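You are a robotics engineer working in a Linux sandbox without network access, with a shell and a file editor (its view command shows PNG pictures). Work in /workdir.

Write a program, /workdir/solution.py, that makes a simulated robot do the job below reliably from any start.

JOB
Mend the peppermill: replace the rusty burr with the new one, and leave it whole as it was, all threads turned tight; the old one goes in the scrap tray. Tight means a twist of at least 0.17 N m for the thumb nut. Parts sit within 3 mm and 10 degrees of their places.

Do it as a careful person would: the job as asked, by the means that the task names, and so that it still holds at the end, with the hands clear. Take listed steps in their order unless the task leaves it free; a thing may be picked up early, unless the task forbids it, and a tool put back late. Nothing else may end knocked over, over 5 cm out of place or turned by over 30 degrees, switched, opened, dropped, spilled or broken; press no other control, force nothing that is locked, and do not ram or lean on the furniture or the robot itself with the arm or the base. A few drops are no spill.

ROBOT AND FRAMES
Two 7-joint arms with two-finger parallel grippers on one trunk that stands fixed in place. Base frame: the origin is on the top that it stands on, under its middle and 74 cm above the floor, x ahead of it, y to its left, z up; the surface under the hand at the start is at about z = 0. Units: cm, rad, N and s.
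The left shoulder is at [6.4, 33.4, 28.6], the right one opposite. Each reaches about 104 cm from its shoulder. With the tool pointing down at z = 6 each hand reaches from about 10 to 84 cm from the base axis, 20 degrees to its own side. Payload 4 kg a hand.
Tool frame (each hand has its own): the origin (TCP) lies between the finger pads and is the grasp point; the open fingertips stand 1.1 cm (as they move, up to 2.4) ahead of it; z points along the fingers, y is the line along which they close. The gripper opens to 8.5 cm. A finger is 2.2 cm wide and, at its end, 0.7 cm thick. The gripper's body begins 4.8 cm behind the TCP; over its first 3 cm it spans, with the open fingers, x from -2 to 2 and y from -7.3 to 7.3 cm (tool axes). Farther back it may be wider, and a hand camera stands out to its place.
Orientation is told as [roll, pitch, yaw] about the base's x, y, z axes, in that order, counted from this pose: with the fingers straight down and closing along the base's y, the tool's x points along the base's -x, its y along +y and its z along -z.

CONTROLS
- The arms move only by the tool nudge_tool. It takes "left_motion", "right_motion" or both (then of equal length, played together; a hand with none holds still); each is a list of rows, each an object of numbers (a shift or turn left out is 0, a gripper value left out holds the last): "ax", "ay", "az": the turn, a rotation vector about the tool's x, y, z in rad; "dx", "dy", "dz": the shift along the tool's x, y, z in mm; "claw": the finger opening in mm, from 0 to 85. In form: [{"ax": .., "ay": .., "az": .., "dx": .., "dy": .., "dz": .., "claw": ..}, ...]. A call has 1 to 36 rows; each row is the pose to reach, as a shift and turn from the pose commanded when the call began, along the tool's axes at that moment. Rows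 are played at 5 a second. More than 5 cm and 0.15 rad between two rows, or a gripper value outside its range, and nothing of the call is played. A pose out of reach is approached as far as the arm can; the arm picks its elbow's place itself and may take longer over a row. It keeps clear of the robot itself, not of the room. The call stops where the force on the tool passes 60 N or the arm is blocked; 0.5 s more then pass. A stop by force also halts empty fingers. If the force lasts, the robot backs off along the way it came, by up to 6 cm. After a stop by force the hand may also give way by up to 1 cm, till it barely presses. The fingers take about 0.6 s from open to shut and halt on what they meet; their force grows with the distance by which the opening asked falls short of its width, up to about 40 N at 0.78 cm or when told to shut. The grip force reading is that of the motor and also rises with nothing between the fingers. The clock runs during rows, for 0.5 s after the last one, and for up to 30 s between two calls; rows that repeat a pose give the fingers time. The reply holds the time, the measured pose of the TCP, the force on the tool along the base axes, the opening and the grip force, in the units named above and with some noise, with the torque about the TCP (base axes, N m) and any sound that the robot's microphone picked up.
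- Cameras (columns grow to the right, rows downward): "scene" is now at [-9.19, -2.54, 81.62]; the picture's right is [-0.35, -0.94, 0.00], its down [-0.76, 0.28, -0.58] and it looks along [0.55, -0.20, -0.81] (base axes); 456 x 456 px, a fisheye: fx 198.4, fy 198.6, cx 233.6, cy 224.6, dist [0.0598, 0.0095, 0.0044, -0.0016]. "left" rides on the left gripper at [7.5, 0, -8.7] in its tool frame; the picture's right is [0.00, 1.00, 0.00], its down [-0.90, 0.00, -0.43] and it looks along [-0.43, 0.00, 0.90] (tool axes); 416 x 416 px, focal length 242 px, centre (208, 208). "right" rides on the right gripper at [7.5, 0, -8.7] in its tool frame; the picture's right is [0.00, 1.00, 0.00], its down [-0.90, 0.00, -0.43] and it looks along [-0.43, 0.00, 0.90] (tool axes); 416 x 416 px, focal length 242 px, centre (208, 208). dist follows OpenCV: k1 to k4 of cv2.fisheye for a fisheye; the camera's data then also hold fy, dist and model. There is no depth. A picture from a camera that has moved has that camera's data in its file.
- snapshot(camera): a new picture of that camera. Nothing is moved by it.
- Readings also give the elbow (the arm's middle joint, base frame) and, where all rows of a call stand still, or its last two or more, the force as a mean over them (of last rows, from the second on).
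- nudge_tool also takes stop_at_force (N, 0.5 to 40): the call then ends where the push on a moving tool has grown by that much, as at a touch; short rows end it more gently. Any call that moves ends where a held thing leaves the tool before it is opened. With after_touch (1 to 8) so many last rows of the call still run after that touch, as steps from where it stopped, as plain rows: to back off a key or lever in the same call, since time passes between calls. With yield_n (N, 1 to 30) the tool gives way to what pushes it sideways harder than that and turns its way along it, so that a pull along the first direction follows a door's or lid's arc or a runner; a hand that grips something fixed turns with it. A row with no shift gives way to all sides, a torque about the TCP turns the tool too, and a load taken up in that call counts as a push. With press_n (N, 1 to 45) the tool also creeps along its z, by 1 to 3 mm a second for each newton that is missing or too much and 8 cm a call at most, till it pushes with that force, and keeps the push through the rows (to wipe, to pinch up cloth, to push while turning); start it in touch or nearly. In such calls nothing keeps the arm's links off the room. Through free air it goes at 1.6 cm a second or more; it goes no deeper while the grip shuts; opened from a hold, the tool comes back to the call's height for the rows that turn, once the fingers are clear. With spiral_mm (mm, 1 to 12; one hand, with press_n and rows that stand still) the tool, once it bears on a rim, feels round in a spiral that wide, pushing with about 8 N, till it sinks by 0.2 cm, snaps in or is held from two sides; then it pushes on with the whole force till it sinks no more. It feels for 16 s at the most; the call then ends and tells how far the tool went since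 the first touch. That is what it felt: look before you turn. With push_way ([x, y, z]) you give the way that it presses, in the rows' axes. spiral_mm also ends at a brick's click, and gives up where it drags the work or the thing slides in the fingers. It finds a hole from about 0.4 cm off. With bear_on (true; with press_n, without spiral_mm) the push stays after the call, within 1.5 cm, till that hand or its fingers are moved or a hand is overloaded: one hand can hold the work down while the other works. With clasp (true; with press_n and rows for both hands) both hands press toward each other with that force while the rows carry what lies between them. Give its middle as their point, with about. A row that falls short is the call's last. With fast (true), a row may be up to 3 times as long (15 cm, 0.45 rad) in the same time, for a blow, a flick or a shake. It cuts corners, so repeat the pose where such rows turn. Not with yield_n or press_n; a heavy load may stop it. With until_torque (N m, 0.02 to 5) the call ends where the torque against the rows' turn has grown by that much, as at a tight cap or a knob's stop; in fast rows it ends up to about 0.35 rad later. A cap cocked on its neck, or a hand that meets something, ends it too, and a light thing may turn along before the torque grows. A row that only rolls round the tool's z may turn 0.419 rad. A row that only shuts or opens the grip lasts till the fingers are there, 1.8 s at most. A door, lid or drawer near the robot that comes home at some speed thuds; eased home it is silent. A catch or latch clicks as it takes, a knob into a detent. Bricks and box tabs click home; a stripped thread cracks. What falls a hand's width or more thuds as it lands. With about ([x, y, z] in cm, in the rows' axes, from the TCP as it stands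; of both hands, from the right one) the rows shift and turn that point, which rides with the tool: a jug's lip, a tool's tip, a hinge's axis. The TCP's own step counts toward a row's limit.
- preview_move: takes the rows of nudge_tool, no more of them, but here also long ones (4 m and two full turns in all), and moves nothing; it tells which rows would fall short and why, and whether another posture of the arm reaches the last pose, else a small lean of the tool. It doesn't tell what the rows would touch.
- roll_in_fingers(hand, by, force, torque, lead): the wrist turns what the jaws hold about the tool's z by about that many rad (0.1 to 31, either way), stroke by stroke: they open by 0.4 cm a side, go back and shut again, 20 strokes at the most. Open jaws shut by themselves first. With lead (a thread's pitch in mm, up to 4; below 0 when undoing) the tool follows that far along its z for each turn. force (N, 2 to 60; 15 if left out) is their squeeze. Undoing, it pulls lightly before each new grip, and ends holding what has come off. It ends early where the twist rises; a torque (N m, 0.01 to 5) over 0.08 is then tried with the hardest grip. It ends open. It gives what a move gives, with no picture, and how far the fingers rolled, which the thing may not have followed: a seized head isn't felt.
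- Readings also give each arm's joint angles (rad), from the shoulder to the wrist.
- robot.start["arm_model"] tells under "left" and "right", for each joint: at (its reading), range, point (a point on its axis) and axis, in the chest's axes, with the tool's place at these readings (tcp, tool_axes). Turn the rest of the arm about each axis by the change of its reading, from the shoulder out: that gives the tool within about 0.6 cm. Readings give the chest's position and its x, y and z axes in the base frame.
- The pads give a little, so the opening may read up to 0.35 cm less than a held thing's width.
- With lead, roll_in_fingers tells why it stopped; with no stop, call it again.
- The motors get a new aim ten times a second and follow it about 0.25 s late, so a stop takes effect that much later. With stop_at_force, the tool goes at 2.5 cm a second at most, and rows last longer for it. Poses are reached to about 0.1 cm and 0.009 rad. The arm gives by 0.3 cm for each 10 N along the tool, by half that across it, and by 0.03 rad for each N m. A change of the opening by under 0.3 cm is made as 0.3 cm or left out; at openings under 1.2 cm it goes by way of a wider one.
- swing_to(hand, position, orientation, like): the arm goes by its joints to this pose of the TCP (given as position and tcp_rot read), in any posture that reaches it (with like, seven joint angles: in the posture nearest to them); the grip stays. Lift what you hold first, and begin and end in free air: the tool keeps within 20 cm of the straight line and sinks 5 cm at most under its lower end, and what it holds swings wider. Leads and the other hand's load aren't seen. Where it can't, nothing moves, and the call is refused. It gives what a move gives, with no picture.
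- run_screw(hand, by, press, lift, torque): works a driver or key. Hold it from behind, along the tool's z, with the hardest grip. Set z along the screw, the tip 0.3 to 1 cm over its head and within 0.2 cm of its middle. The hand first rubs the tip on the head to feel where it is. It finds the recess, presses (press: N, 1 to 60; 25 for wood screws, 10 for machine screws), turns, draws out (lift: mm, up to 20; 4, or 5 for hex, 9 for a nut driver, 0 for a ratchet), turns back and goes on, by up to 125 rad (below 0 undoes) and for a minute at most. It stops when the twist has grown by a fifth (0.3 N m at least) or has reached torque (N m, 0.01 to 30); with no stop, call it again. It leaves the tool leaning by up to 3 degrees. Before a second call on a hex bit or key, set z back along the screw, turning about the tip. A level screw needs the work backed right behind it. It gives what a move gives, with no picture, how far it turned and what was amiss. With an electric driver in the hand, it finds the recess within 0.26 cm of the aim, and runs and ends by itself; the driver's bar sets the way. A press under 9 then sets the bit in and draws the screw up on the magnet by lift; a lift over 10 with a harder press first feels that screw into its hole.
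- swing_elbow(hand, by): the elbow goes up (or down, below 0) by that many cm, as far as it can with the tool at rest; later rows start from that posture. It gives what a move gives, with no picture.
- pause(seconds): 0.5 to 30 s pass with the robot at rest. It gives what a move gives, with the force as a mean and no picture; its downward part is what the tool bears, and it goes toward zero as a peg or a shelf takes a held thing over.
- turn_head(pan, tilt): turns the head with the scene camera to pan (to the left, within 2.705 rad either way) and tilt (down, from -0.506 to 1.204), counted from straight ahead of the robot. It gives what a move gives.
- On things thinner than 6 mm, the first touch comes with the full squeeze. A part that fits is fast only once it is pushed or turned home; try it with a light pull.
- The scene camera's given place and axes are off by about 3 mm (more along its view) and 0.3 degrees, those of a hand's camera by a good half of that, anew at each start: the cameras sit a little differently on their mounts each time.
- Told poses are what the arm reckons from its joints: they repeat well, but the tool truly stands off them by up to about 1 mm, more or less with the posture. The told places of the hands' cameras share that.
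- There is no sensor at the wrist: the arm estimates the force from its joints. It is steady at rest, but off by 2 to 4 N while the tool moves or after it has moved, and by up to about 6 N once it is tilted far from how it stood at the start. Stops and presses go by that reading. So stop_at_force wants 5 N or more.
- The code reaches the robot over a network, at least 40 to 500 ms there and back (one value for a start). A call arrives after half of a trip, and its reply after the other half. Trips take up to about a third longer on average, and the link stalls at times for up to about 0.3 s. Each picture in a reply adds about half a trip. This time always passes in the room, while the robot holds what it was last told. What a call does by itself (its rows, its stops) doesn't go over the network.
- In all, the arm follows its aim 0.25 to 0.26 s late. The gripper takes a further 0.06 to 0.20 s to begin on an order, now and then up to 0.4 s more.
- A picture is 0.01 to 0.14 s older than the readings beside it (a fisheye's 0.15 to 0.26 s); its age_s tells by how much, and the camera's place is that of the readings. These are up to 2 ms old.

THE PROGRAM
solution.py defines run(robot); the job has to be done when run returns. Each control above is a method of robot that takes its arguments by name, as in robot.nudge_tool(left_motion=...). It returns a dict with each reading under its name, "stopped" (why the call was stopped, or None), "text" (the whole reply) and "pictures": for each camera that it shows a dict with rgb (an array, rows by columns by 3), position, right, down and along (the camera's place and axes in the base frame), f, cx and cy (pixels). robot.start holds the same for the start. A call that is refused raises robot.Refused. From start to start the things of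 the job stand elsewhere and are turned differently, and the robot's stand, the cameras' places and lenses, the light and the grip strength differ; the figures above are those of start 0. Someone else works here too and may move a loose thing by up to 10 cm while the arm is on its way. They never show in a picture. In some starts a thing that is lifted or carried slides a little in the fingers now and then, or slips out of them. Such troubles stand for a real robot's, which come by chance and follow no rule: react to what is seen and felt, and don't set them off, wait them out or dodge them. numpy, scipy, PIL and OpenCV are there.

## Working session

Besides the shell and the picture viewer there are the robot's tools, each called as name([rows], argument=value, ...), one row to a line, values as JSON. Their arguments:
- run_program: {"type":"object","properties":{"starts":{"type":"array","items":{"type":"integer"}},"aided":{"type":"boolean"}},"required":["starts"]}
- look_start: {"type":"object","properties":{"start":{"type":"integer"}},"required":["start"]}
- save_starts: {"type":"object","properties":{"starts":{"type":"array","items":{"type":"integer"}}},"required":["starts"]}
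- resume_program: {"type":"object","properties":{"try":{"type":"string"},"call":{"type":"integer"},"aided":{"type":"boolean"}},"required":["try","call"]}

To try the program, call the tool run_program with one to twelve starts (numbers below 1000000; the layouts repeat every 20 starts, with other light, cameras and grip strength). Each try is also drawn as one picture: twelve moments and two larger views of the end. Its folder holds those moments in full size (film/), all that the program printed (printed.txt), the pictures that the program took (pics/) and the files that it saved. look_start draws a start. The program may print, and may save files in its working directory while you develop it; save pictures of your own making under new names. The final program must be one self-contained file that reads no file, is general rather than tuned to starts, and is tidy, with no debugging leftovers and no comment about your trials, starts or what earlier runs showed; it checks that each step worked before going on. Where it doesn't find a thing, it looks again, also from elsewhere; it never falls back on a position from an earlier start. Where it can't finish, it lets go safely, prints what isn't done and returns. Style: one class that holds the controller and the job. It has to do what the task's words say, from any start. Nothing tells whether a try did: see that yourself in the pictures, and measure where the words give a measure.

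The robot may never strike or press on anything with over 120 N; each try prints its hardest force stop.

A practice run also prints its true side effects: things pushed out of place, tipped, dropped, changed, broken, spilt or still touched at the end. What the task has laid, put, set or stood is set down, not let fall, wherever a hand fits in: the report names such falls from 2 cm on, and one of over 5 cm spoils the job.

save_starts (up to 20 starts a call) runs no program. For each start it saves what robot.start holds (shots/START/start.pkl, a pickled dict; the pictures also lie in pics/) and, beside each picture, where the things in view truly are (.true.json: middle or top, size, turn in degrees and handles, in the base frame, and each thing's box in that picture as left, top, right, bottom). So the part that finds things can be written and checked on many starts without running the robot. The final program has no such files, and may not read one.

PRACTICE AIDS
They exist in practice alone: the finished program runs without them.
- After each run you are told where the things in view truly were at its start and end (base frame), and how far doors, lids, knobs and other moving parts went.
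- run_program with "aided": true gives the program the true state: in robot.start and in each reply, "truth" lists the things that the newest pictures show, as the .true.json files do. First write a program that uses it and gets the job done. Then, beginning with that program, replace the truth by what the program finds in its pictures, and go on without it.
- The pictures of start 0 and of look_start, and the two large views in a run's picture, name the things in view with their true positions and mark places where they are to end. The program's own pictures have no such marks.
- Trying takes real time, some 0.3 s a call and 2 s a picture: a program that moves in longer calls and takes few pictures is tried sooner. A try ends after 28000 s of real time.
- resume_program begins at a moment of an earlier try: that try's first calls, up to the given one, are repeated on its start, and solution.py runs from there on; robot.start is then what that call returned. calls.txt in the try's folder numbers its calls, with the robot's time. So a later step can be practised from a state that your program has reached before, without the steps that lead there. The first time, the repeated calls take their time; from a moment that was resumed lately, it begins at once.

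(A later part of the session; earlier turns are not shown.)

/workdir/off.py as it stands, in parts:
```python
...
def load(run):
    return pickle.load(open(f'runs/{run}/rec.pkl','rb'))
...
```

run_program(starts=[4000,4002,4003,4004,4005,4006,4007,4009,4011,4013,4017,4018])

```text
start 4000: the program ran to its end; ended at 731 s after 337 calls; force stops 0; side effects: none; picture: runs/062_start4000/film.png
truly, at the start (base frame, cm): new burr middle [63.1, -22.2, 1.4], turned 57.0 degrees; mill barrel middle [50.0, -21.0, 12.0], turned 0.0 degrees; domed cover middle [50.0, -21.0, 16.9], turned 0.0 degrees; mill crank middle [53.7, -21.0, 20.4], turned 0.0 degrees; thumb nut middle [50.0, -21.0, 20.8], turned 0.0 degrees; mill scrap top [82.2, -15.2, 0.4], turned 19.0 degrees; leaflet middle [30.4, 6.5, 13.3], turned -8.0 degrees
truly, at the end (base frame, cm): mill barrel middle [50.0, -21.0, 12.0], turned 1.0 degrees; domed cover middle [50.0, -21.0, 16.9], turned 1.0 degrees; mill crank middle [53.7, -21.0, 20.3], turned -1.0 degrees; mill scrap top [82.3, -15.2, 0.4], turned 19.0 degrees; white pizza box left front ear middle [24.6, 47.5, 0.2], turned to -0.0 degrees (shut 90.0, open 0.0); white pizza box left side middle [36.8, 47.6, 0.2], turned to 0.0 degrees (shut 90.0, open 0.0); white pizza box front wall middle [24.8, 36.0, 0.2], turned to -0.0 degrees (shut 90.0, open 0.0); white pizza box middle [36.8, 36.0, 0.2], turned -90.0 degrees; white pizza box wall top middle [22.0, 36.0, 0.2], turned to -0.0 degrees (shut 90.0, open 0.0); white pizza box inner wall middle [19.3, 36.0, 0.2], turned to 0.0 degrees (shut 90.0, open 0.0); white pizza box left back ear middle [48.9, 47.5, 0.2], turned to 0.0 degrees (shut 90.0, open 0.0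)
truly, parts that move: white pizza box right back ear turns from 90 (shut) to 0 (open) degrees: 0 at the start, 0 to 0 on the way, 0 at the end; white pizza box right side turns from 90 (shut) to 0 (open) degrees: 0 at the start, 0 to 0 on the way, 0 at the end; white pizza box right lid wing turns from 90 (shut) to 0 (open) degrees: 0 at the start, 0 to 0 on the way, 0 at the end; white pizza box back wall turns from 90 (shut) to 0 (open) degrees: -0 at the start, -0 to -0 on the way, -0 at the end; white pizza box lid turns from 90 (shut) to 0 (open) degrees: 0 at the start, 0 to 0 on the way, 0 at the end; white pizza box left back ear turns from 90 (shut) to 0 (open) degrees: 0 at the start, 0 to 0 on the way, 0 at the end; white pizza box left lid wing turns from 90 (shut) to 0 (open) degrees: 0 at the start, 0 to 0 on the way, 0 at the end; white pizza box left side turns from 90 (shut) to 0 (open) degrees: 0 at the start, 0 to 0 on the way, 0 at the end
The mill has its new burr and is tight again; the rusty burr is in the scrap tray.

start 4002: the program ran to its end; ended at 617 s after 317 calls; force stops 0; side effects: none; picture: runs/062_start4002/film.png
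truly, at the start (base frame, cm): new burr middle [50.2, 50.6, 1.4], turned 23.0 degrees; mill barrel middle [55.0, 36.0, 12.0], turned 180.0 degrees; domed cover middle [55.0, 36.0, 16.9], turned 180.0 degrees; mill crank middle [51.3, 36.0, 20.4], turned 180.0 degrees; thumb nut middle [55.0, 36.0, 20.8], turned -180.0 degrees; mill scrap top [38.1, 41.3, 0.4], turned -53.0 degrees; leaflet middle [29.0, 10.9, 13.3], turned 0.0 degrees; scrap tray middle [38.1, 41.3, 1.1], turned -53.0 degrees; pepper mill base middle [55.0, 36.0, 10.3], turned 180.0 degrees; white pizza box right lid wing middle [44.2, -10.4, 0.2], turned to 0.0 degrees (shut 90.0, open 0.0); white pizza box right back ear middle [56.1, -9.5, 0.2], turned to 0.0 degrees (shut 90.0, open 0.0)
truly, at the end (base frame, cm): mill barrel middle [55.0, 35.9, 12.0], turned 180.0 degrees; domed cover middle [55.0, 35.9, 16.9], turned -179.0 degrees; mill crank middle [51.3, 36.0, 20.3], turned 179.0 degrees; thumb nut middle [55.0, 36.0, 20.8], turned -149.0 degrees; rusty burr middle [37.9, 41.4, 1.8], turned -179.0 degrees; mill scrap top [38.1, 41.3, 0.4], turned -53.0 degrees; scrap tray middle [38.1, 41.3, 1.1], turned -53.0 degrees
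truly, parts that move: white pizza box right lid wing turns from 90 (shut) to 0 (open) degrees: 0 at the start, 0 to 0 on the way, 0 at the end; white pizza box right back ear turns from 90 (shut) to 0 (open) degrees: 0 at the start, 0 to 0 on the way, 0 at the end; white pizza box lid turns from 90 (shut) to 0 (open) degrees: 0 at the start, 0 to 0 on the way, 0 at the end; white pizza box back wall turns from 90 (shut) to 0 (open) degrees: -0 at the start, -0 to -0 on the way, -0 at the end; white pizza box lid flap turns from 90 (shut) to 0 (open) degrees: 0 at the start, 0 to 0 on the way, 0 at the end; white pizza box left lid wing turns from 90 (shut) to 0 (open) degrees: 0 at the start, 0 to 0 on the way, 0 at the end; white pizza box right side turns from 90 (shut) to 0 (open) degrees: 0 at the start, 0 to 0 on the way, 0 at the end; white pizza box left back ear turns from 90 (shut) to 0 (open) degrees: 0 at the start, 0 to 0 on the way, 0 at the end
The mill has its new burr and is tight again; the rusty burr is in the scrap tray.

start 4003: the program ran to its end; ended at 587 s after 316 calls; force stops 0; side effects: none; picture: runs/062_start4003/film.png
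truly, at the start (base frame, cm): new burr middle [23.4, 41.1, 1.4], turned -25.0 degrees; mill barrel middle [55.0, 36.0, 12.0], turned 180.0 degrees; domed cover middle [55.0, 36.0, 16.9], turned 180.0 degrees; mill crank middle [51.3, 36.0, 20.4], turned 180.0 degrees; thumb nut middle [55.0, 36.0, 20.8], turned -180.0 degrees; mill scrap top [37.0, 35.8, 0.4], turned -58.0 degrees; leaflet middle [29.0, 10.9, 13.3], turned 0.0 degrees; white pizza box right lid wing middle [44.2, -10.4, 0.2], turned to 0.0 degrees (shut 90.0, open 0.0); white pizza box right back ear middle [56.1, -9.5, 0.2], turned to 0.0 degrees (shut 90.0, open 0.0); scrap tray middle [37.0, 35.8, 1.1], turned -58.0 degrees
truly, at the end (base frame, cm): mill barrel middle [55.1, 36.0, 12.0], turned -180.0 degrees; domed cover middle [55.1, 36.0, 16.9], turned 180.0 degrees; mill crank middle [51.3, 36.0, 20.3], turned 179.0 degrees; thumb nut middle [55.0, 36.0, 20.8], turned -147.0 degrees; rusty burr middle [36.8, 35.8, 1.8], turned 158.0 degrees; mill scrap top [37.0, 35.8, 0.4], turned -58.0 degrees; scrap tray middle [37.0, 35.8, 1.1], turned -58.0 degrees
truly, parts that move: white pizza box right lid wing turns from 90 (shut) to 0 (open) degrees: 0 at the start, 0 to 0 on the way, 0 at the end; white pizza box right back ear turns from 90 (shut) to 0 (open) degrees: 0 at the start, 0 to 0 on the way, 0 at the end; white pizza box lid turns from 90 (shut) to 0 (open) degrees: 0 at the start, 0 to 0 on the way, 0 at the end; white pizza box back wall turns from 90 (shut) to 0 (open) degrees: -0 at the start, -0 to -0 on the way, -0 at the end; white pizza box lid flap turns from 90 (shut) to 0 (open) degrees: 0 at the start, 0 to 0 on the way, 0 at the end; white pizza box left lid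 wing turns from 90 (shut) to 0 (open) degrees: 0 at the start, 0 to 0 on the way, 0 at the end; white pizza box right side turns from 90 (shut) to 0 (open) degrees: 0 at the start, 0 to 0 on the way, 0 at the end; white pizza box left back ear turns from 90 (shut) to 0 (open) degrees: 0 at the start, 0 to 0 on the way, 0 at the end
The mill has its new burr and is tight again; the rusty burr is in the scrap tray.

start 4004: the program ran to its end; ended at 775 s after 426 calls; force stops 0; side effects: none; picture: runs/062_start4004/film.png
truly, at the start (base frame, cm): new burr middle [58.7, -32.1, 1.4], turned -97.0 degrees; mill barrel middle [50.0, -21.0, 12.0], turned 0.0 degrees; domed cover middle [50.0, -21.0, 16.9], turned 0.0 degrees; mill crank middle [53.7, -21.0, 20.4], turned 0.0 degrees; thumb nut middle [50.0, -21.0, 20.8], turned 0.0 degrees; mill scrap top [79.6, -32.6, 0.4], turned 55.0 degrees; leaflet middle [29.4, 4.5, 13.3], turned -13.0 degrees; leaflet middle [76.0, 4.1, 13.3], turned 180.0 degrees; pepper mill base middle [50.0, -21.0, 10.3], turned 0.0 degrees
truly, at the end (base frame, cm): mill barrel middle [50.1, -21.0, 12.0], turned 2.0 degrees; domed cover middle [50.1, -21.0, 16.9], turned -14.0 degrees; mill crank middle [53.8, -21.0, 20.3], turned -1.0 degrees; mill scrap top [79.6, -32.6, 0.4], turned 55.0 degrees; white pizza box left front ear middle [24.6, 47.5, 0.2], turned to -0.0 degrees (shut 90.0, open 0.0); white pizza box left side middle [36.8, 47.6, 0.2], turned to 0.0 degrees (shut 90.0, open 0.0); white pizza box front wall middle [24.8, 36.0, 0.2], turned to -0.0 degrees (shut 90.0, open 0.0); white pizza box middle [36.8, 36.0, 0.2], turned -90.0 degrees; white pizza box wall top middle [22.0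, 36.0, 0.2], turned to -0.0 degrees (shut 90.0, open 0.0); white pizza box inner wall middle [19.3, 36.0, 0.2], turned to 0.0 degrees (shut 90.0, open 0.0); white pizza box left back ear middle [48.9, 47.5, 0.2], turned to 0.0 degrees (shut 90.0, open 0.0)
truly, parts that move: white pizza box right back ear turns from 90 (shut) to 0 (open) degrees: 0 at the start, 0 to 0 on the way, 0 at the end; white pizza box right side turns from 90 (shut) to 0 (open) degrees: 0 at the start, 0 to 0 on the way, 0 at the end; white pizza box right lid wing turns from 90 (shut) to 0 (open) degrees: 0 at the start, 0 to 0 on the way, 0 at the end; white pizza box back wall turns from 90 (shut) to 0 (open) degrees: -0 at the start, -0 to -0 on the way, -0 at the end; white pizza box lid turns from 90 (shut) to 0 (open) degrees: 0 at the start, 0 to 0 on the way, 0 at the end; white pizza box left back ear turns from 90 (shut) to 0 (open) degrees: 0 at the start, 0 to 0 on the way, 0 at the end; white pizza box left lid wing turns from 90 (shut) to 0 (open) degrees: 0 at the start, 0 to 0 on the way, 0 at the end; white pizza box left side turns from 90 (shut) to 0 (open) degrees: 0 at the start, 0 to 0 on the way, 0 at the end
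The mill has its new burr and is tight again; the rusty burr is in the scrap tray.

start 4005: the program ran to its end; ended at 696 s after 320 calls; force stops 0; side effects: none; picture: runs/062_start4005/film.png
truly, at the start (base frame, cm): new burr middle [68.6, -7.9, 1.4], turned -82.0 degrees; mill barrel middle [55.0, -16.0, 12.0], turned 0.0 degrees; domed cover middle [55.0, -16.0, 16.9], turned 0.0 degrees; mill crank middle [58.7, -16.0, 20.4], turned 0.0 degrees; thumb nut middle [55.0, -16.0, 20.8], turned 0.0 degrees; mill scrap top [89.1, -12.9, 0.4], turned -29.0 degrees; leaflet middle [32.9, 5.7, 13.3], turned 6.0 degrees; white pizza box right side middle [41.8, 29.4, 0.2], turned to 0.0 degrees (shut 90.0, open 0.0); white pizza box right front ear middle [29.6, 29.4, 0.2], turned to -0.0 degrees (shut 90.0, open 0.0); white pizza box right back ear middle [53.9, 29.5, 0.2], turned to 0.0 degrees (shut 90.0, open 0.0); pepper mill base middle [55.0, -16.0, 10.3], turned 0.0 degrees
truly, at the end (base frame, cm): mill barrel middle [55.1, -16.0, 12.0], turned -1.0 degrees; domed cover middle [55.0, -16.0, 16.9], turned 0.0 degrees; mill crank middle [58.8, -16.0, 20.3], turned 0.0 degrees; mill scrap top [89.2, -12.8, 0.4], turned -29.0 degrees; white pizza box left front ear middle [29.6, 52.6, 0.2], turned to -0.0 degrees (shut 90.0, open 0.0); white pizza box front wall middle [29.8, 41.0, 0.2], turned to -0.0 degrees (shut 90.0, open 0.0); white pizza box wall top middle [27.0, 41.0, 0.2], turned to -0.0 degrees (shut 90.0, open 0.0); white pizza box inner wall middle [24.3, 41.0, 0.2], turned to 0.0 degrees (shut 90.0, open 0.0); white pizza box left side middle [41.8, 52.6, 0.2], turned to 0.0 degrees (shut 90.0, open 0.0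); white pizza box middle [41.8, 41.0, 0.2], turned -90.0 degrees; white pizza box right front ear middle [29.6, 29.4, 0.2], turned to -0.0 degrees (shut 90.0, open 0.0)
truly, parts that move: white pizza box right side turns from 90 (shut) to 0 (open) degrees: 0 at the start, 0 to 0 on the way, 0 at the end; white pizza box right front ear turns from 90 (shut) to 0 (open) degrees: -0 at the start, -0 to -0 on the way, -0 at the end; white pizza box right back ear turns from 90 (shut) to 0 (open) degrees: 0 at the start, 0 to 0 on the way, 0 at the end; white pizza box back wall turns from 90 (shut) to 0 (open) degrees: -0 at the start, -0 to -0 on the way, -0 at the end; white pizza box right lid wing turns from 90 (shut) to 0 (open) degrees: 0 at the start, 0 to 0 on the way, 0 at the end; white pizza box lid turns from 90 (shut) to 0 (open) degrees: 0 at the start, 0 to 0 on the way, 0 at the end; white pizza box left back ear turns from 90 (shut) to 0 (open) degrees: 0 at the start, 0 to 0 on the way, 0 at the end; white pizza box front wall turns from 90 (shut) to 0 (open) degrees: -0 at the start, -0 to -0 on the way, -0 at the end
The mill has its new burr and is tight again; the rusty burr is in the scrap tray.

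start 4006: the program ran to its end; ended at 703 s after 347 calls; force stops 0; side effects: none; picture: runs/062_start4006/film.png
truly, at the start (base frame, cm): new burr middle [64.8, -28.2, 1.4], turned 81.0 degrees; mill barrel middle [55.0, -16.0, 12.0], turned 0.0 degrees; domed cover middle [55.0, -16.0, 16.9], turned 0.0 degrees; mill crank middle [58.7, -16.0, 20.4], turned 0.0 degrees; thumb nut middle [55.0, -16.0, 20.8], turned 0.0 degrees; mill scrap top [82.1, -26.7, 0.4], turned 26.0 degrees; leaflet middle [32.2, 9.1, 13.3], turned -7.0 degrees; pepper mill base middle [55.0, -16.0, 10.3], turned 0.0 degrees
truly, at the end (base frame, cm): mill barrel middle [55.0, -16.0, 12.0], turned -4.0 degrees; domed cover middle [55.0, -16.0, 16.9], turned -1.0 degrees; mill crank middle [58.7, -16.1, 20.3], turned -2.0 degrees; mill scrap top [82.1, -26.7, 0.4], turned 26.0 degrees; white pizza box left front ear middle [29.6, 52.5, 0.2], turned to -0.0 degrees (shut 90.0, open 0.0); white pizza box front wall middle [29.8, 41.0, 0.2], turned to -0.0 degrees (shut 90.0, open 0.0); white pizza box wall top middle [27.0, 41.0, 0.2], turned to -0.0 degrees (shut 90.0, open 0.0); white pizza box inner wall middle [24.3, 41.0, 0.2], turned to 0.0 degrees (shut 90.0, open 0.0); white pizza box left side middle [41.8, 52.6, 0.2], turned to 0.0 degrees (shut 90.0, open 0.0); white pizza box middle [41.8, 41.0, 0.2], turned -90.0 degrees; white pizza box right front ear middle [29.6, 29.4, 0.2], turned to -0.0 degrees (shut 90.0, open 0.0)
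truly, parts that move: white pizza box right back ear turns from 90 (shut) to 0 (open) degrees: 0 at the start, 0 to 0 on the way, 0 at the end; white pizza box right side turns from 90 (shut) to 0 (open) degrees: 0 at the start, 0 to 0 on the way, 0 at the end; white pizza box right front ear turns from 90 (shut) to 0 (open) degrees: -0 at the start, -0 to -0 on the way, -0 at the end; white pizza box right lid wing turns from 90 (shut) to 0 (open) degrees: 0 at the start, 0 to 0 on the way, 0 at the end; white pizza box back wall turns from 90 (shut) to 0 (open) degrees: -0 at the start, -0 to -0 on the way, -0 at the end; white pizza box lid turns from 90 (shut) to 0 (open) degrees: 0 at the start, 0 to 0 on the way, 0 at the end; white pizza box left back ear turns from 90 (shut) to 0 (open) degrees: 0 at the start, 0 to 0 on the way, 0 at the end; white pizza box front wall turns from 90 (shut) to 0 (open) degrees: -0 at the start, -0 to -0 on the way, -0 at the end
The mill has its new burr and is tight again; the rusty burr is in the scrap tray.

start 4007: the program ran to its end; ended at 824 s after 1761 calls; force stops 0; side effects: none; picture: runs/062_start4007/film.png
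truly, at the start (base frame, cm): new burr middle [12.7, -7.5, 1.4], turned 166.0 degrees; mill barrel middle [14.0, 5.0, 12.0], turned -90.0 degrees; domed cover middle [14.0, 5.0, 16.9], turned -90.0 degrees; mill crank middle [14.0, 1.3, 20.4], turned -90.0 degrees; thumb nut middle [14.0, 5.0, 20.8], turned -90.0 degrees; mill scrap top [5.6, -18.4, 0.4], turned 85.0 degrees; leaflet middle [39.1, -21.0, 13.3], turned 90.0 degrees; meat pide middle [57.5, -30.5, 2.1], turned 92.0 degrees; leaflet middle [35.6, 31.0, 13.3], turned -101.0 degrees; white pizza box right lid wing middle [60.4, -5.8, 0.2], turned to 0.0 degrees (shut 90.0, open 0.0); spinach pide middle [65.0, -30.5, 2.1], turned 88.0 degrees
truly, at the end (base frame, cm): new burr middle [13.9, 5.0, 10.1], turned -158.0 degrees; mill barrel middle [13.8, 4.9, 12.0], turned -89.0 degrees; domed cover middle [13.8, 4.9, 16.9], turned -81.0 degrees; mill crank middle [13.8, 1.2, 20.1], turned -90.0 degrees; thumb nut middle [-3.0, 12.0, 1.1], turned -81.0 degrees; rusty burr middle [6.7, -18.2, 1.8], turned -149.0 degrees; mill scrap top [5.6, -18.4, 0.4], turned 85.0 degrees; leaflet middle [35.6, 31.0, 13.3], turned -101.0 degrees; leaflet middle [39.1, -21.0, 13.3], turned 90.0 degrees
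truly, parts that move: white pizza box right lid wing turns from 90 (shut) to 0 (open) degrees: 0 at the start, 0 to 0 on the way, 0 at the end; white pizza box right side turns from 90 (shut) to 0 (open) degrees: 0 at the start, 0 to 0 on the way, 0 at the end; white pizza box right front ear turns from 90 (shut) to 0 (open) degrees: -0 at the start, -0 to -0 on the way, -0 at the end; white pizza box right back ear turns from 90 (shut) to 0 (open) degrees: 0 at the start, 0 to 0 on the way, 0 at the end; white pizza box front wall turns from 90 (shut) to 0 (open) degrees: -0 at the start, -0 to -0 on the way, -0 at the end; white pizza box wall top turns from 90 (shut) to 0 (open) degrees: -0 at the start, -0 to -0 on the way, -0 at the end; white pizza box inner wall turns from 90 (shut) to 0 (open) degrees: 0 at the start, 0 to 0 on the way, 0 at the end
Stopped: the nut does not get to the mill.
Not done: nut to the mill

start 4009: the program ran to its end; ended at 699 s after 318 calls; force stops 0; side effects: none; picture: runs/062_start4009/film.png
truly, at the start (base frame, cm): new burr middle [22.3, 42.7, 1.4], turned -37.0 degrees; mill barrel middle [55.0, 36.0, 12.0], turned -180.0 degrees; domed cover middle [55.0, 36.0, 16.9], turned -180.0 degrees; mill crank middle [51.3, 36.0, 20.4], turned -180.0 degrees; mill scrap top [31.4, 37.9, 0.4], turned -178.0 degrees; leaflet middle [29.0, 10.9, 13.3], turned 0.0 degrees; white pizza box right lid wing middle [44.2, -10.4, 0.2], turned to 0.0 degrees (shut 90.0, open 0.0); white pizza box right back ear middle [56.2, -9.4, 0.2], turned to 0.0 degrees (shut 90.0, open 0.0); scrap tray middle [31.4, 37.9, 1.1], turned -178.0 degrees; pepper mill base middle [55.0, 36.0, 10.3], turned -180.0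 degrees; meat pide middle [19.5, -7.5, 2.1], turned 2.0 degrees; white pizza box right side middle [68.2, -9.4, 0.2], turned to 0.0 degrees (shut 90.0, open 0.0); white pizza box lid middle [44.6, -21.0, 0.2], turned to 0.0 degrees (shut 90.0, open 0.0)
truly, at the end (base frame, cm): mill barrel middle [55.0, 35.9, 12.0], turned 179.0 degrees; domed cover middle [55.0, 35.9, 16.9], turned 179.0 degrees; mill crank middle [51.3, 36.0, 20.3], turned 179.0 degrees; thumb nut middle [55.0, 36.0, 20.8], turned -152.0 degrees; rusty burr middle [31.3, 37.7, 1.8], turned 135.0 degrees; mill scrap top [31.4, 37.9, 0.4], turned -178.0 degrees; scrap tray middle [31.4, 37.9, 1.1], turned -178.0 degrees
truly, parts that move: white pizza box right lid wing turns from 90 (shut) to 0 (open) degrees: 0 at the start, 0 to 0 on the way, 0 at the end; white pizza box right back ear turns from 90 (shut) to 0 (open) degrees: 0 at the start, 0 to 0 on the way, 0 at the end; white pizza box right side turns from 90 (shut) to 0 (open) degrees: 0 at the start, 0 to 0 on the way, 0 at the end; white pizza box lid turns from 90 (shut) to 0 (open) degrees: 0 at the start, 0 to 0 on the way, 0 at the end; white pizza box back wall turns from 90 (shut) to 0 (open) degrees: -0 at the start, -0 to -0 on the way, -0 at the end; white pizza box lid flap turns from 90 (shut) to 0 (open) degrees: 0 at the start, 0 to 0 on the way, 0 at the end; white pizza box left lid wing turns from 90 (shut) to 0 (open) degrees: 0 at the start, 0 to 0 on the way, 0 at the end; white pizza box left back ear turns from 90 (shut) to 0 (open) degrees: 0 at the start, 0 to 0 on the way, 0 at the end
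The mill has its new burr and is tight again; the rusty burr is in the scrap tray.

start 4011: the program ran to its end; ended at 630 s after 317 calls; force stops 0; side effects: none; picture: runs/062_start4011/film.png
truly, at the start (base frame, cm): new burr middle [44.9, 38.6, 1.4], turned -56.0 degrees; mill barrel middle [55.0, 36.0, 12.0], turned -180.0 degrees; domed cover middle [55.0, 36.0, 16.9], turned -180.0 degrees; mill crank middle [51.3, 36.0, 20.4], turned -180.0 degrees; thumb nut middle [55.0, 36.0, 20.8], turned -180.0 degrees; mill scrap top [27.8, 43.9, 0.4], turned 147.0 degrees; leaflet middle [29.0, 10.9, 13.3], turned 0.0 degrees; scrap tray middle [27.8, 43.9, 1.1], turned 147.0 degrees
truly, at the end (base frame, cm): mill barrel middle [55.0, 36.0, 12.0], turned -180.0 degrees; domed cover middle [55.0, 36.0, 16.9], turned 179.0 degrees; mill crank middle [51.3, 36.0, 20.3], turned 179.0 degrees; thumb nut middle [55.0, 36.0, 20.8], turned -175.0 degrees; rusty burr middle [27.4, 43.8, 1.8], turned 158.0 degrees; mill scrap top [27.7, 43.9, 0.4], turned 147.0 degrees; scrap tray middle [27.7, 43.9, 1.1], turned 147.0 degrees
truly, parts that move: white pizza box right lid wing turns from 90 (shut) to 0 (open) degrees: 0 at the start, 0 to 0 on the way, 0 at the end; white pizza box lid turns from 90 (shut) to 0 (open) degrees: 0 at the start, 0 to 0 on the way, 0 at the end; white pizza box right back ear turns from 90 (shut) to 0 (open) degrees: 0 at the start, 0 to 0 on the way, 0 at the end; white pizza box lid flap turns from 90 (shut) to 0 (open) degrees: 0 at the start, 0 to 0 on the way, 0 at the end; white pizza box back wall turns from 90 (shut) to 0 (open) degrees: -0 at the start, -0 to -0 on the way, -0 at the end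; white pizza box left lid wing turns from 90 (shut) to 0 (open) degrees: 0 at the start, 0 to 0 on the way, 0 at the end; white pizza box left back ear turns from 90 (shut) to 0 (open) degrees: 0 at the start, 0 to 0 on the way, 0 at the end; white pizza box left side turns from 90 (shut) to 0 (open) degrees: 0 at the start, 0 to 0 on the way, 0 at the end
The mill has its new burr and is tight again; the rusty burr is in the scrap tray.

start 4013: the program ran to its end; ended at 655 s after 323 calls; force stops 0; side effects: none; picture: runs/062_start4013/film.png
truly, at the start (base frame, cm): new burr middle [40.7, 38.0, 1.4], turned 81.0 degrees; mill barrel middle [55.0, 36.0, 12.0], turned 180.0 degrees; domed cover middle [55.0, 36.0, 16.9], turned 180.0 degrees; mill crank middle [51.3, 36.0, 20.4], turned 180.0 degrees; thumb nut middle [55.0, 36.0, 20.8], turned -180.0 degrees; mill scrap top [33.6, 52.3, 0.4], turned 108.0 degrees; scrap tray middle [33.6, 52.3, 1.1], turned 108.0 degrees; leaflet middle [29.0, 10.9, 13.3], turned 0.0 degrees; pepper mill base middle [55.0, 36.0, 10.3], turned 180.0 degrees
truly, at the end (base frame, cm): mill barrel middle [55.0, 36.1, 12.0], turned -178.0 degrees; domed cover middle [54.9, 36.0, 16.9], turned -177.0 degrees; mill crank middle [51.3, 36.1, 20.3], turned 178.0 degrees; thumb nut middle [55.0, 36.0, 20.8], turned 143.0 degrees; rusty burr middle [33.4, 52.3, 1.8], turned 135.0 degrees; mill scrap top [33.6, 52.3, 0.4], turned 108.0 degrees; scrap tray middle [33.6, 52.3, 1.1], turned 108.0 degrees
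truly, parts that move: white pizza box right lid wing turns from 90 (shut) to 0 (open) degrees: 0 at the start, 0 to 0 on the way, 0 at the end; white pizza box lid turns from 90 (shut) to 0 (open) degrees: 0 at the start, 0 to 0 on the way, 0 at the end; white pizza box lid flap turns from 90 (shut) to 0 (open) degrees: 0 at the start, 0 to 0 on the way, 0 at the end; white pizza box right back ear turns from 90 (shut) to 0 (open) degrees: 0 at the start, 0 to 0 on the way, 0 at the end; white pizza box back wall turns from 90 (shut) to 0 (open) degrees: -0 at the start, -0 to -0 on the way, -0 at the end; white pizza box left lid wing turns from 90 (shut) to 0 (open) degrees: 0 at the start, 0 to 0 on the way, 0 at the end; white pizza box left back ear turns from 90 (shut) to 0 (open) degrees: 0 at the start, 0 to 0 on the way, 0 at the end; white pizza box left side turns from 90 (shut) to 0 (open) degrees: 0 at the start, 0 to 0 on the way, 0 at the end
The mill has its new burr and is tight again; the rusty burr is in the scrap tray.

start 4017: the program ran to its end; ended at 596 s after 316 calls; force stops 0; side effects: none; picture: runs/062_start4017/film.png
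truly, at the start (base frame, cm): new burr middle [2.8, 10.2, 1.4], turned -61.0 degrees; mill barrel middle [14.0, 5.0, 12.0], turned -90.0 degrees; domed cover middle [14.0, 5.0, 16.9], turned -90.0 degrees; mill crank middle [14.0, 1.3, 20.4], turned -90.0 degrees; thumb nut middle [14.0, 5.0, 20.8], turned -90.0 degrees; mill scrap top [10.4, -13.0, 0.4], turned -175.0 degrees; leaflet middle [39.1, -21.0, 13.3], turned 90.0 degrees; leaflet middle [41.2, 36.4, 13.3], turned -94.0 degrees; pepper mill base middle [14.0, 5.0, 10.3], turned -90.0 degrees; white pizza box right lid wing middle [60.4, -5.8, 0.2], turned to 0.0 degrees (shut 90.0, open 0.0); scrap tray middle [10.4, -13.0, 1.1], turned -175.0 degrees
truly, at the end (base frame, cm): new burr middle [14.0, 4.9, 10.1], turned -44.0 degrees; mill barrel middle [14.1, 5.0, 12.0], turned -90.0 degrees; domed cover middle [14.0, 5.0, 16.9], turned -90.0 degrees; mill crank middle [13.9, 1.3, 20.3], turned -92.0 degrees; thumb nut middle [14.0, 5.0, 20.8], turned -147.0 degrees; rusty burr middle [10.2, -13.3, 1.8], turned -134.0 degrees; mill scrap top [10.4, -13.0, 0.4], turned -175.0 degrees; leaflet middle [41.2, 36.4, 13.3], turned -94.0 degrees; leaflet middle [39.1, -21.0, 13.3], turned 90.0 degrees
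truly, parts that move: white pizza box right lid wing turns from 90 (shut) to 0 (open) degrees: 0 at the start, 0 to 0 on the way, 0 at the end; white pizza box right front ear turns from 90 (shut) to 0 (open) degrees: -0 at the start, -0 to -0 on the way, -0 at the end; white pizza box right side turns from 90 (shut) to 0 (open) degrees: 0 at the start, 0 to 0 on the way, 0 at the end; white pizza box front wall turns from 90 (shut) to 0 (open) degrees: -0 at the start, -0 to -0 on the way, -0 at the end; white pizza box wall top turns from 90 (shut) to 0 (open) degrees: -0 at the start, -0 to -0 on the way, -0 at the end; white pizza box inner wall turns from 90 (shut) to 0 (open) degrees: 0 at the start, 0 to 0 on the way, 0 at the end; white pizza box right back ear turns from 90 (shut) to 0 (open) degrees: 0 at the start, 0 to 0 on the way, 0 at the end; white pizza box back wall turns from 90 (shut) to 0 (open) degrees: -0 at the start, -0 to -0 on the way, -0 at the end
The mill has its new burr and is tight again; the rusty burr is in the scrap tray.

start 4018: the program ran to its end; ended at 653 s after 414 calls; force stops 0; side effects: none; picture: runs/062_start4018/film.png
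truly, at the start (base frame, cm): new burr middle [2.5, -21.7, 1.4], turned -130.0 degrees; mill barrel middle [14.0, 5.0, 12.0], turned -90.0 degrees; domed cover middle [14.0, 5.0, 16.9], turned -90.0 degrees; mill crank middle [14.0, 1.3, 20.4], turned -90.0 degrees; thumb nut middle [14.0, 5.0, 20.8], turned -90.0 degrees; mill scrap top [19.8, -9.6, 0.4], turned -50.0 degrees; leaflet middle [39.1, -21.0, 13.3], turned 90.0 degrees; leaflet middle [37.1, 25.5, 13.3], turned -74.0 degrees; meat pide middle [57.5, -30.5, 2.1], turned 92.0 degrees; spinach pide middle [65.0, -30.5, 2.1], turned 88.0 degrees; white pizza box right lid wing middle [60.4, -5.8, 0.2], turned to 0.0 degrees (shut 90.0, open 0.0); scrap tray middle [19.8, -9.6, 1.1], turned -50.0 degrees
truly, at the end (base frame, cm): new burr middle [14.0, 5.0, 10.1], turned 0.0 degrees; mill barrel middle [14.0, 4.8, 12.0], turned -89.0 degrees; domed cover middle [14.0, 4.9, 16.9], turned -90.0 degrees; mill crank middle [14.0, 1.2, 20.3], turned -91.0 degrees; thumb nut middle [14.0, 4.9, 20.8], turned -126.0 degrees; rusty burr middle [20.7, -9.7, 1.8], turned -180.0 degrees; mill scrap top [19.8, -9.6, 0.4], turned -50.0 degrees; leaflet middle [37.1, 25.5, 13.3], turned -74.0 degrees; leaflet middle [39.1, -21.0, 13.3], turned 90.0 degrees
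truly, parts that move: white pizza box right lid wing turns from 90 (shut) to 0 (open) degrees: 0 at the start, 0 to 0 on the way, 0 at the end; white pizza box right side turns from 90 (shut) to 0 (open) degrees: 0 at the start, 0 to 0 on the way, 0 at the end; white pizza box right front ear turns from 90 (shut) to 0 (open) degrees: -0 at the start, -0 to -0 on the way, -0 at the end; white pizza box front wall turns from 90 (shut) to 0 (open) degrees: -0 at the start, -0 to -0 on the way, -0 at the end; white pizza box wall top turns from 90 (shut) to 0 (open) degrees: -0 at the start, -0 to -0 on the way, -0 at the end; white pizza box inner wall turns from 90 (shut) to 0 (open) degrees: 0 at the start, 0 to 0 on the way, 0 at the end; white pizza box right back ear turns from 90 (shut) to 0 (open) degrees: 0 at the start, 0 to 0 on the way, 0 at the end
The mill has its new burr and is tight again; the rusty burr is in the scrap tray.
```

```bash
cd /workdir; for r in runs/062_*; do echo $r $(grep -c pause $r/calls.txt) $(grep -c preview $r/calls.txt); done; head -c 1500 runs/062_start4007/calls.txt; echo; awk '{print $0}' runs/062_start4007/calls.txt | cut -c1-100 | awk '{k=$0; gsub(/[0-9.]+/,"",k); if(k==p){n++}else{if(p!="")print first, "x" n; first=$0; n=1; p=k}} END{print first,"x" n}' | tail -120
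```

```text
runs/062_start4000 1 44
runs/062_start4002 0 40
runs/062_start4003 0 40
runs/062_start4004 2 66
runs/062_start4005 0 40
runs/062_start4006 1 43
runs/062_start4007 4 1349
runs/062_start4009 0 40
runs/062_start4011 0 40
runs/062_start4013 0 40
runs/062_start4017 0 40
runs/062_start4018 0 121
1 0.2 s preview_move
2 1.8 s nudge_tool
3 2.8 s nudge_tool
4 2.9 s snapshot
5 3.1 s preview_move
6 7.3 s nudge_tool
7 7.4 s snapshot
8 7.6 s preview_move
9 9.2 s nudge_tool
10 10.4 s nudge_tool
11 10.5 s snapshot
12 10.7 s preview_move
13 14.9 s nudge_tool
14 15.0 s snapshot
15 20.1 s preview_move
16 22.2 s nudge_tool
17 22.4 s preview_move
18 25.3 s nudge_tool
19 25.4 s snapshot
20 25.7 s preview_move
21 28.9 s nudge_tool
22 29.0 s snapshot
23 29.2 s preview_move
24 32.4 s nudge_tool
25 32.5 s snapshot
26 32.7 s preview_move
27 35.9 s nudge_tool
28 36.0 s snapshot
29 46.0 s preview_move
30 46.4 s preview_move
31 46.5 s preview_move
32 46.6 s preview_move
33 46.7 s preview_move
34 47.7 s nudge_tool
35 47.8 s snapshot
36 49.7 s nudge_tool
37 51.5 s nudge_tool
38 52.5 s nudge_tool
39 54.5 s nudge_tool
40 55.5 s nudge_tool
41 56.5 s nudge_tool
42 59.1 s nudge_tool
43 60.3 s nudge_tool
44 61.3 s nudge_tool
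45 64.0 s nudge_tool
46 65.0 s nudge_tool
47 73.0 s nudge_tool
48 74.0 s nudge_tool
49 79.5 s nudge_tool
50 80.6 s nudge_tool
51 88.6 s nudge_tool
52 90.0 s nudge_tool
53 95.5 s nudge_tool
54 96.5 s nudge_tool
55 104.4 s nudge_tool
56 105.4 s nudge_tool
57 110.9 s nudge_tool
58 112.1 s nudge_tool
59 120.0 s nudge_tool
60 121.5 s nudge_tool
61 127.0 s nudge_tool
62 128.0 s nudge_tool
63 135.9 s nudge_tool
64 137.4 s nudge_tool
65 142.8 s nudge_tool
66 144.0 s nudge_tool
67 152.0 s nudge_tool
68 153.4 s nudge_tool
69 158.9 s nudge_tool
70 160.1 s nudge_tool
71 168.0 s nudge_tool

496 516.3 s nudge_tool x1
497 516.4 s snapshot x1
498 517.3 s nudge_tool x5
503 523.4 s snapshot x1
504 523.7 s preview_move x134
638 539.9 s nudge_tool x1
639 540.0 s snapshot x1
640 541.3 s nudge_tool x3
643 544.4 s snapshot x1
644 545.9 s nudge_tool x1
645 546.2 s preview_move x1
646 547.0 s nudge_tool x1
647 547.1 s snapshot x1
648 547.9 s nudge_tool x5
653 554.2 s snapshot x1
654 554.5 s preview_move x134
788 570.8 s nudge_tool x1
789 570.9 s snapshot x1
790 572.3 s nudge_tool x3
793 575.4 s snapshot x1
794 576.9 s nudge_tool x1
795 577.4 s preview_move x1
796 578.2 s nudge_tool x1
797 578.3 s snapshot x1
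798 579.1 s nudge_tool x5
803 585.7 s snapshot x1
804 585.9 s preview_move x134
938 602.4 s nudge_tool x1
939 602.6 s snapshot x1
940 604.4 s nudge_tool x3
943 607.3 s snapshot x1
944 608.8 s nudge_tool x1
945 609.1 s preview_move x1
946 609.9 s nudge_tool x1
947 610.0 s snapshot x1
948 610.9 s nudge_tool x5
953 617.0 s snapshot x1
954 617.2 s preview_move x134
1088 633.9 s nudge_tool x1
1089 634.0 s snapshot x1
1090 635.3 s nudge_tool x3
1093 638.4 s snapshot x1
1094 639.8 s nudge_tool x1
1095 640.1 s preview_move x1
1096 640.9 s nudge_tool x1
1097 641.0 s snapshot x1
1098 641.9 s nudge_tool x5
1103 648.3 s snapshot x1
1104 648.5 s preview_move x134
1238 664.6 s nudge_tool x1
1239 664.7 s snapshot x1
1240 665.9 s nudge_tool x3
1243 669.1 s snapshot x1
1244 670.6 s nudge_tool x1
1245 670.9 s preview_move x1
1246 671.7 s nudge_tool x1
1247 671.8 s snapshot x1
1248 672.6 s nudge_tool x5
1253 678.9 s snapshot x1
1254 679.2 s preview_move x134
1388 695.7 s nudge_tool x1
1389 695.8 s snapshot x1
1390 697.5 s nudge_tool x3
1393 700.7 s snapshot x1
1394 702.2 s nudge_tool x2
1396 705.1 s pause x1
1397 705.3 s preview_move x1
1398 708.7 s nudge_tool x1
1399 708.8 s snapshot x1
1400 709.0 s preview_move x1
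1401 712.2 s nudge_tool x1
1402 712.3 s snapshot x1
1403 712.8 s preview_move x1
1404 716.0 s nudge_tool x1
1405 716.0 s snapshot x1
1406 716.2 s preview_move x1
1407 719.4 s nudge_tool x1
1408 719.6 s snapshot x1
1409 719.8 s preview_move x1
1410 723.0 s nudge_tool x1
1411 723.1 s snapshot x1
1412 723.3 s preview_move x1
1413 727.3 s nudge_tool x1
1414 727.4 s snapshot x1
1415 730.8 s preview_move x128
1543 749.2 s nudge_tool x1
1544 749.3 s snapshot x1
1545 750.6 s nudge_tool x3
1548 753.7 s snapshot x1
1549 755.1 s nudge_tool x1
1550 755.5 s preview_move x1
1551 756.9 s nudge_tool x1
1552 756.9 s snapshot x1
1553 758.1 s nudge_tool x5
1558 764.5 s snapshot x1
1559 764.7 s preview_move x86
1645 776.2 s nudge_tool x1
1646 776.3 s snapshot x1
1647 777.6 s nudge_tool x3
1650 780.8 s snapshot x1
1651 782.3 s nudge_tool x1
1652 782.6 s preview_move x1
1653 783.4 s nudge_tool x1
1654 783.5 s snapshot x1
1655 784.4 s nudge_tool x5
1660 790.7 s snapshot x1
1661 791.0 s preview_move x80
1741 801.5 s nudge_tool x1
1742 801.6 s snapshot x1
1743 802.9 s nudge_tool x3
1746 806.6 s snapshot x1
1747 808.1 s nudge_tool x1
1748 808.5 s preview_move x1
1749 809.3 s nudge_tool x1
1750 809.4 s snapshot x1
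1751 810.2 s nudge_tool x5
1756 816.6 s snapshot x1
1757 817.5 s nudge_tool x1
1758 817.7 s preview_move x1
1759 818.7 s nudge_tool x3
```

View /workdir/runs/062_start4007/film.png

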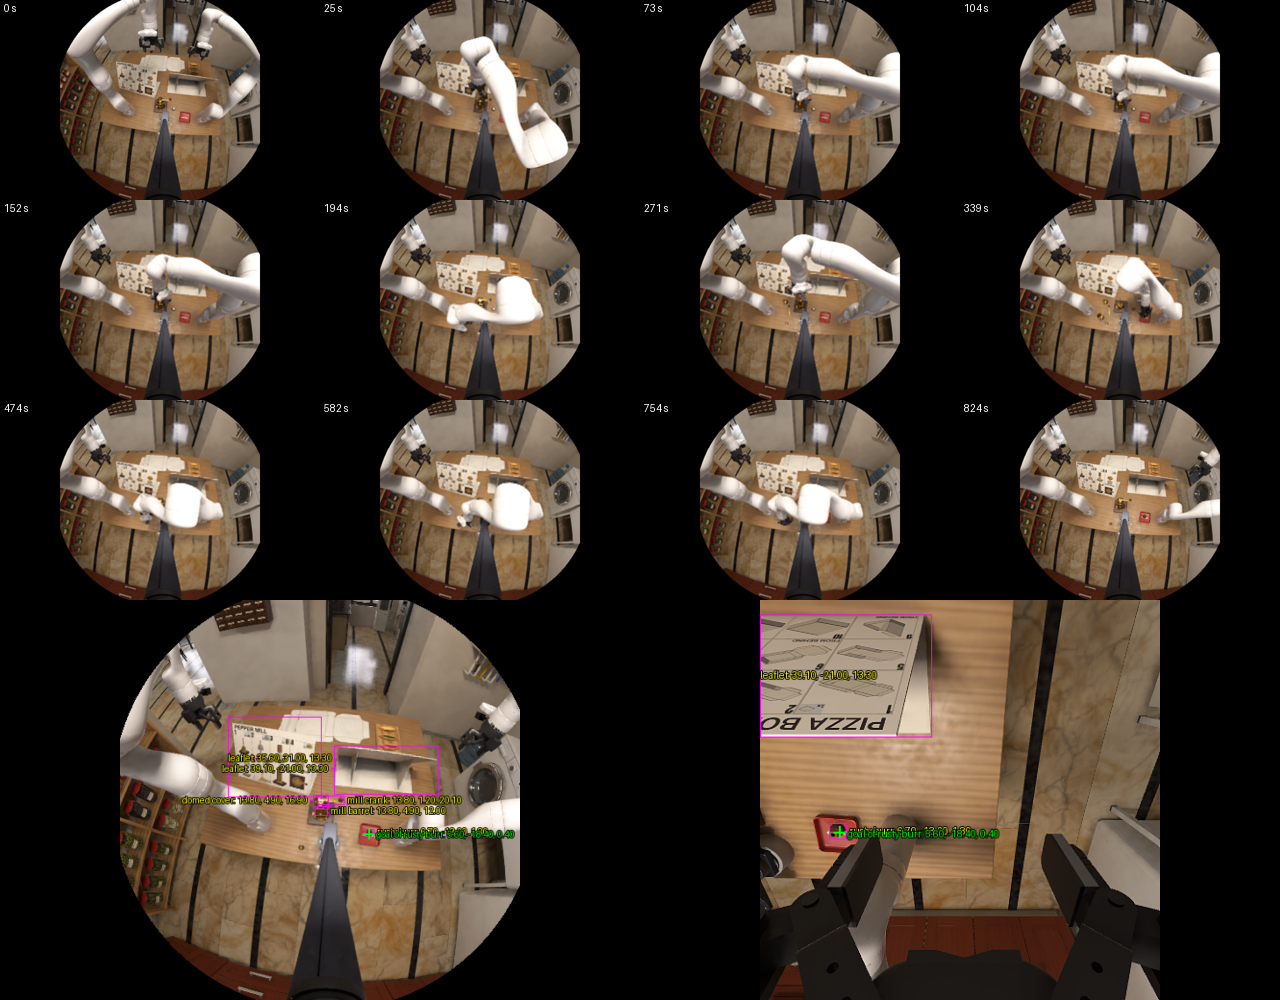

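```bash
cd /workdir && ls runs/062_start4007; ls runs/062_start4007/pics | wc -l; python3 - <<'EOF'
import glob,json,os,numpy as np,math
for f in sorted(glob.glob('runs/062_start4007/pics/*.json')):
    if 'true' in f or 'scene' in f: continue
    j=json.load(open(f))
    R=np.array([j['right'],j['down'],j['along']]).T
    C=np.array([[0,1,0],[-0.9,0,-0.43],[-0.43,0,0.9]]).T
    T=R@np.linalg.inv(C)
    p=np.array(j['position'])-T@[7.5,0,-8.7]
    print(os.path.basename(f)[:-5],np.round(p,1),round(math.atan2(-T[0,1],T[1,1]),2),round(math.atan2(-T[2,0],-T[2,2]),2), end=' | ')
EOF
grep -n "pause\|swing" runs/062_start4007/calls.txt; awk '{print $0}' runs/062_start4007/calls.txt | awk '{k=$4; if(k==p){n++}else{if(p=="preview_move" && n>3)print first, "x" n; first=$0; n=1; p=k}}'
```

```text
calls.txt
film
film.png
pics
printed.txt
solution.py
200
000_left [35.7 11.7 45. ] -0.0 -0.0 | 000_right [ 41.9 -18.7  37.7] 0.0 -0.0 | 004_right [ 49.9 -30.1  38.1] -0.53 -0.0 | 008_right [ 31.9 -24.   38.1] -2.81 -0.0 | 012_left [50. 30. 38.] 0.53 -0.0 | 016_left [32. 24. 38.] 2.81 -0.0 | 023_right [13.6  4.9 31.4] 2.16 0.0 | 026_right [13.6  5.  31.5] -2.56 0.0 | 030_right [13.6  4.9 31.5] -0.98 0.0 | 033_right [13.7  4.9 31.5] 0.58 0.0 | 041_right [13.8  5.  28.4] 0.4 -0.0 | 101_right [13.9  5.1 23.8] 0.62 0.0 | 111_right [-3.1 15.5  6.9] -0.0 -0.01 | 1134_right [-3.1 15.3  8.7] -0.79 -0.3 | 1138_right [-3.1 15.3  2.8] -0.79 -0.3 | 1142_right [-3.  15.4  6.9] -0.79 -0.3 | 1149_right [-3.  15.3  8.7] -0.79 -0.3 | 117_right [-3.2 15.6  8.8] -0.0 -0.01 | 123_right [13.8  5.  28.8] -1.56 -0.0 | 127_right [13.8  5.  21.2] -1.57 0.0 | 1285_right [-3.1 15.2  8.7] -0.79 -0.3 | 1289_right [-3.1 15.3  2.8] -0.79 -0.3 | 1293_right [-3.  15.4  6.8] -0.79 -0.3 | 1299_right [-3.  15.3  8.7] -0.78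 -0.3 | 137_right [ 7.5 15.6 31.6] 0.75 0.0 | 140_right [ 7.5 15.7 31.5] -0.82 -0.0 | 1436_right [-3.  15.3  8.7] -0.78 -0.3 | 1440_right [-3.1 15.3  2.8] -0.78 -0.3 | 1446_right [-3.4 15.5 31.5] 0.98 -0.0 | 1449_right [-3.5 15.5 31.5] -0.59 -0.0 | 1453_right [-4.1 14.9 10.2] 0.99 -0.0 | 1456_right [-4.  14.9 10.2] -0.58 0.0 | 1459_right [-4.  14.9 10.2] -2.15 -0.0 | 1462_right [-4.  14.9 10.2] 2.56 0.0 | 151_right [13.8  4.9 27.1] -1.17 -0.01 | 155_right [13.8  4.9 18. ] -1.17 -0.0 | 1592_right [-3.5 15.2  8.8] -2.82 0.3 | 1596_right [-3.6 15.1  2.9] -2.81 0.3 | 1601_right [-3.1 12.4  6.8] -2.35 0.3 | 1607_right [-3.  12.4  8.8] -2.35 0.3 | 1695_right [-3.1 12.5  8.8] -2.35 0.3 | 1699_right [-3.1 12.5  2.9] -2.35 0.3 | 1703_right [-2.9 12.3  6.9] -2.35 0.3 | 1709_right [-2.9 12.3  8.7] -2.36 0.3 | 174_right [17.1 20.4  6.5] -0.0 -0.0 | 1792_right [-2.9 12.3  8.7] -2.36 0.3 | 1796_right [-3.  12.2  2.8] -2.35 0.3 | 1800_right [-3.  12.2  6.8] -2.35 0.3 | 1806_right [-3.  12.2  8.8] -2.36 0.3 | 180_right [17.1 20.4  9.2] 0.0 -0.0 | 201_right [13.8  4.9 27.2] 0.36 -0.0 | 205_right [13.8  5.  16.4] 0.36 -0.0 | 226_right [ 1.5 21.6 12.4] 0.78 -0.0 | 232_right [ 1.5 21.5 14.6] 0.78 0.0 | 237_right [13.6  5.5 26.1] -1.22 0.54 | 243_right [13.7  5.4 11.4] -1.21 0.55 | 250_right [13.7  4.9 31.6] 0.58 0.0 | 255_right [13.6  5.5 26.1] -1.56 0.55 | 262_right [13.7  5.4 11.3] -1.56 0.55 | 267_right [  7.  -18.1   8.1] -2.75 0.55 | 274_right [  7.1 -18.1   9.6] -2.75 0.55 | 278_right [12.8 -7.2  8.2] -2.35 0.55 | 284_right [12.8 -7.2  2.7] -2.35 0.55 | 290_right [13.5  5.3 25.9] -1.58 0.55 | 299_right [13.7  5.2 27.1] -1.59 0.56 | 304_right [ 1.4 21.6 14.5] 0.81 0.0 | 308_right [ 1.4 21.6  8.4] 0.81 0.0 | 313_right [13.5  4.8 31.6] 0.41 -0.0 | 320_right [13.5  4.9 27.1] 0.41 0.0 | 325_right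 [16.8 20.5  9.5] 0.01 -0.0 | 329_right [16.8 20.5  2.6] 0.01 -0.0 | 336_right [16.7 20.6 31.4] 0.59 0.0 | 340_right [16.8 20.5 31.5] -0.98 -0.0 | 343_right [17.  18.1 25. ] 0.57 -0.01 | 348_right [17.  18.1 25. ] -2.57 -0.0 | 354_right [16.9 18.1  9.5] -0.05 -0.0 | 359_right [16.9 18.1  2.5] -0.05 -0.0 | 364_right [13.6  4.9 25.6] -1.17 0.0 | 370_right [13.6  4.9 27.1] -1.17 -0.0 | 375_right [ 4.9 14.3 10.2] 0.2 -0.0 | 380_right [ 4.9 14.4  2.5] 0.2 -0.0 | 386_right [13.5  5.  25.6] -1.56 -0.0 | 392_right [13.6  5.  28.7] -1.57 -0.0 | 530_right [-2.9 15.3  8.7] -0.62 -0.3 | 534_right [-2.9 15.3  2.8] -0.62 -0.3 | 538_right [-3.  15.3  6.8] -0.79 -0.3 | 544_right [-3.  15.3  8.7] -0.79 -0.3 | 681_right [-3.  15.2  8.7] -0.79 -0.3 | 685_right [-3.  15.3  2.9] -0.79 -0.3 | 689_right [-3.  15.3  6.8] -0.79 -0.3 | 696_right [-3.  15.2  8.8] -0.79 -0.3 | 832_right [-3.1 15.2  8.7] -0.79 -0.3 | 836_right [-3.  15.2  2.8] -0.79 -0.3 | 840_right [-3.  15.2  6.8] -0.79 -0.3 | 847_right [-3.  15.2  8.7] -0.79 -0.3 | 983_right [-3.  15.2  8.7] -0.79 -0.3 | 987_right [-3.  15.3  2.8] -0.79 -0.3 | 991_right [-3.  15.4  6.8] -0.79 -0.3 | 998_right [-3.  15.3  8.7] -0.79 -0.3 | 108:108 219.8 s pause
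215:215 305.7 s pause
295:295 416.8 s pause
1396:1396 705.1 s pause
29 46.0 s preview_move x5
115 231.7 s preview_move x8
131 243.6 s preview_move x13
153 256.4 s preview_move x17
178 271.5 s preview_move x16
353 490.0 s preview_move x134
504 523.7 s preview_move x134
654 554.5 s preview_move x134
804 585.9 s preview_move x134
954 617.2 s preview_move x134
1104 648.5 s preview_move x134
1254 679.2 s preview_move x134
1415 730.8 s preview_move x128
1559 764.7 s preview_move x86
1661 791.0 s preview_move x80
```

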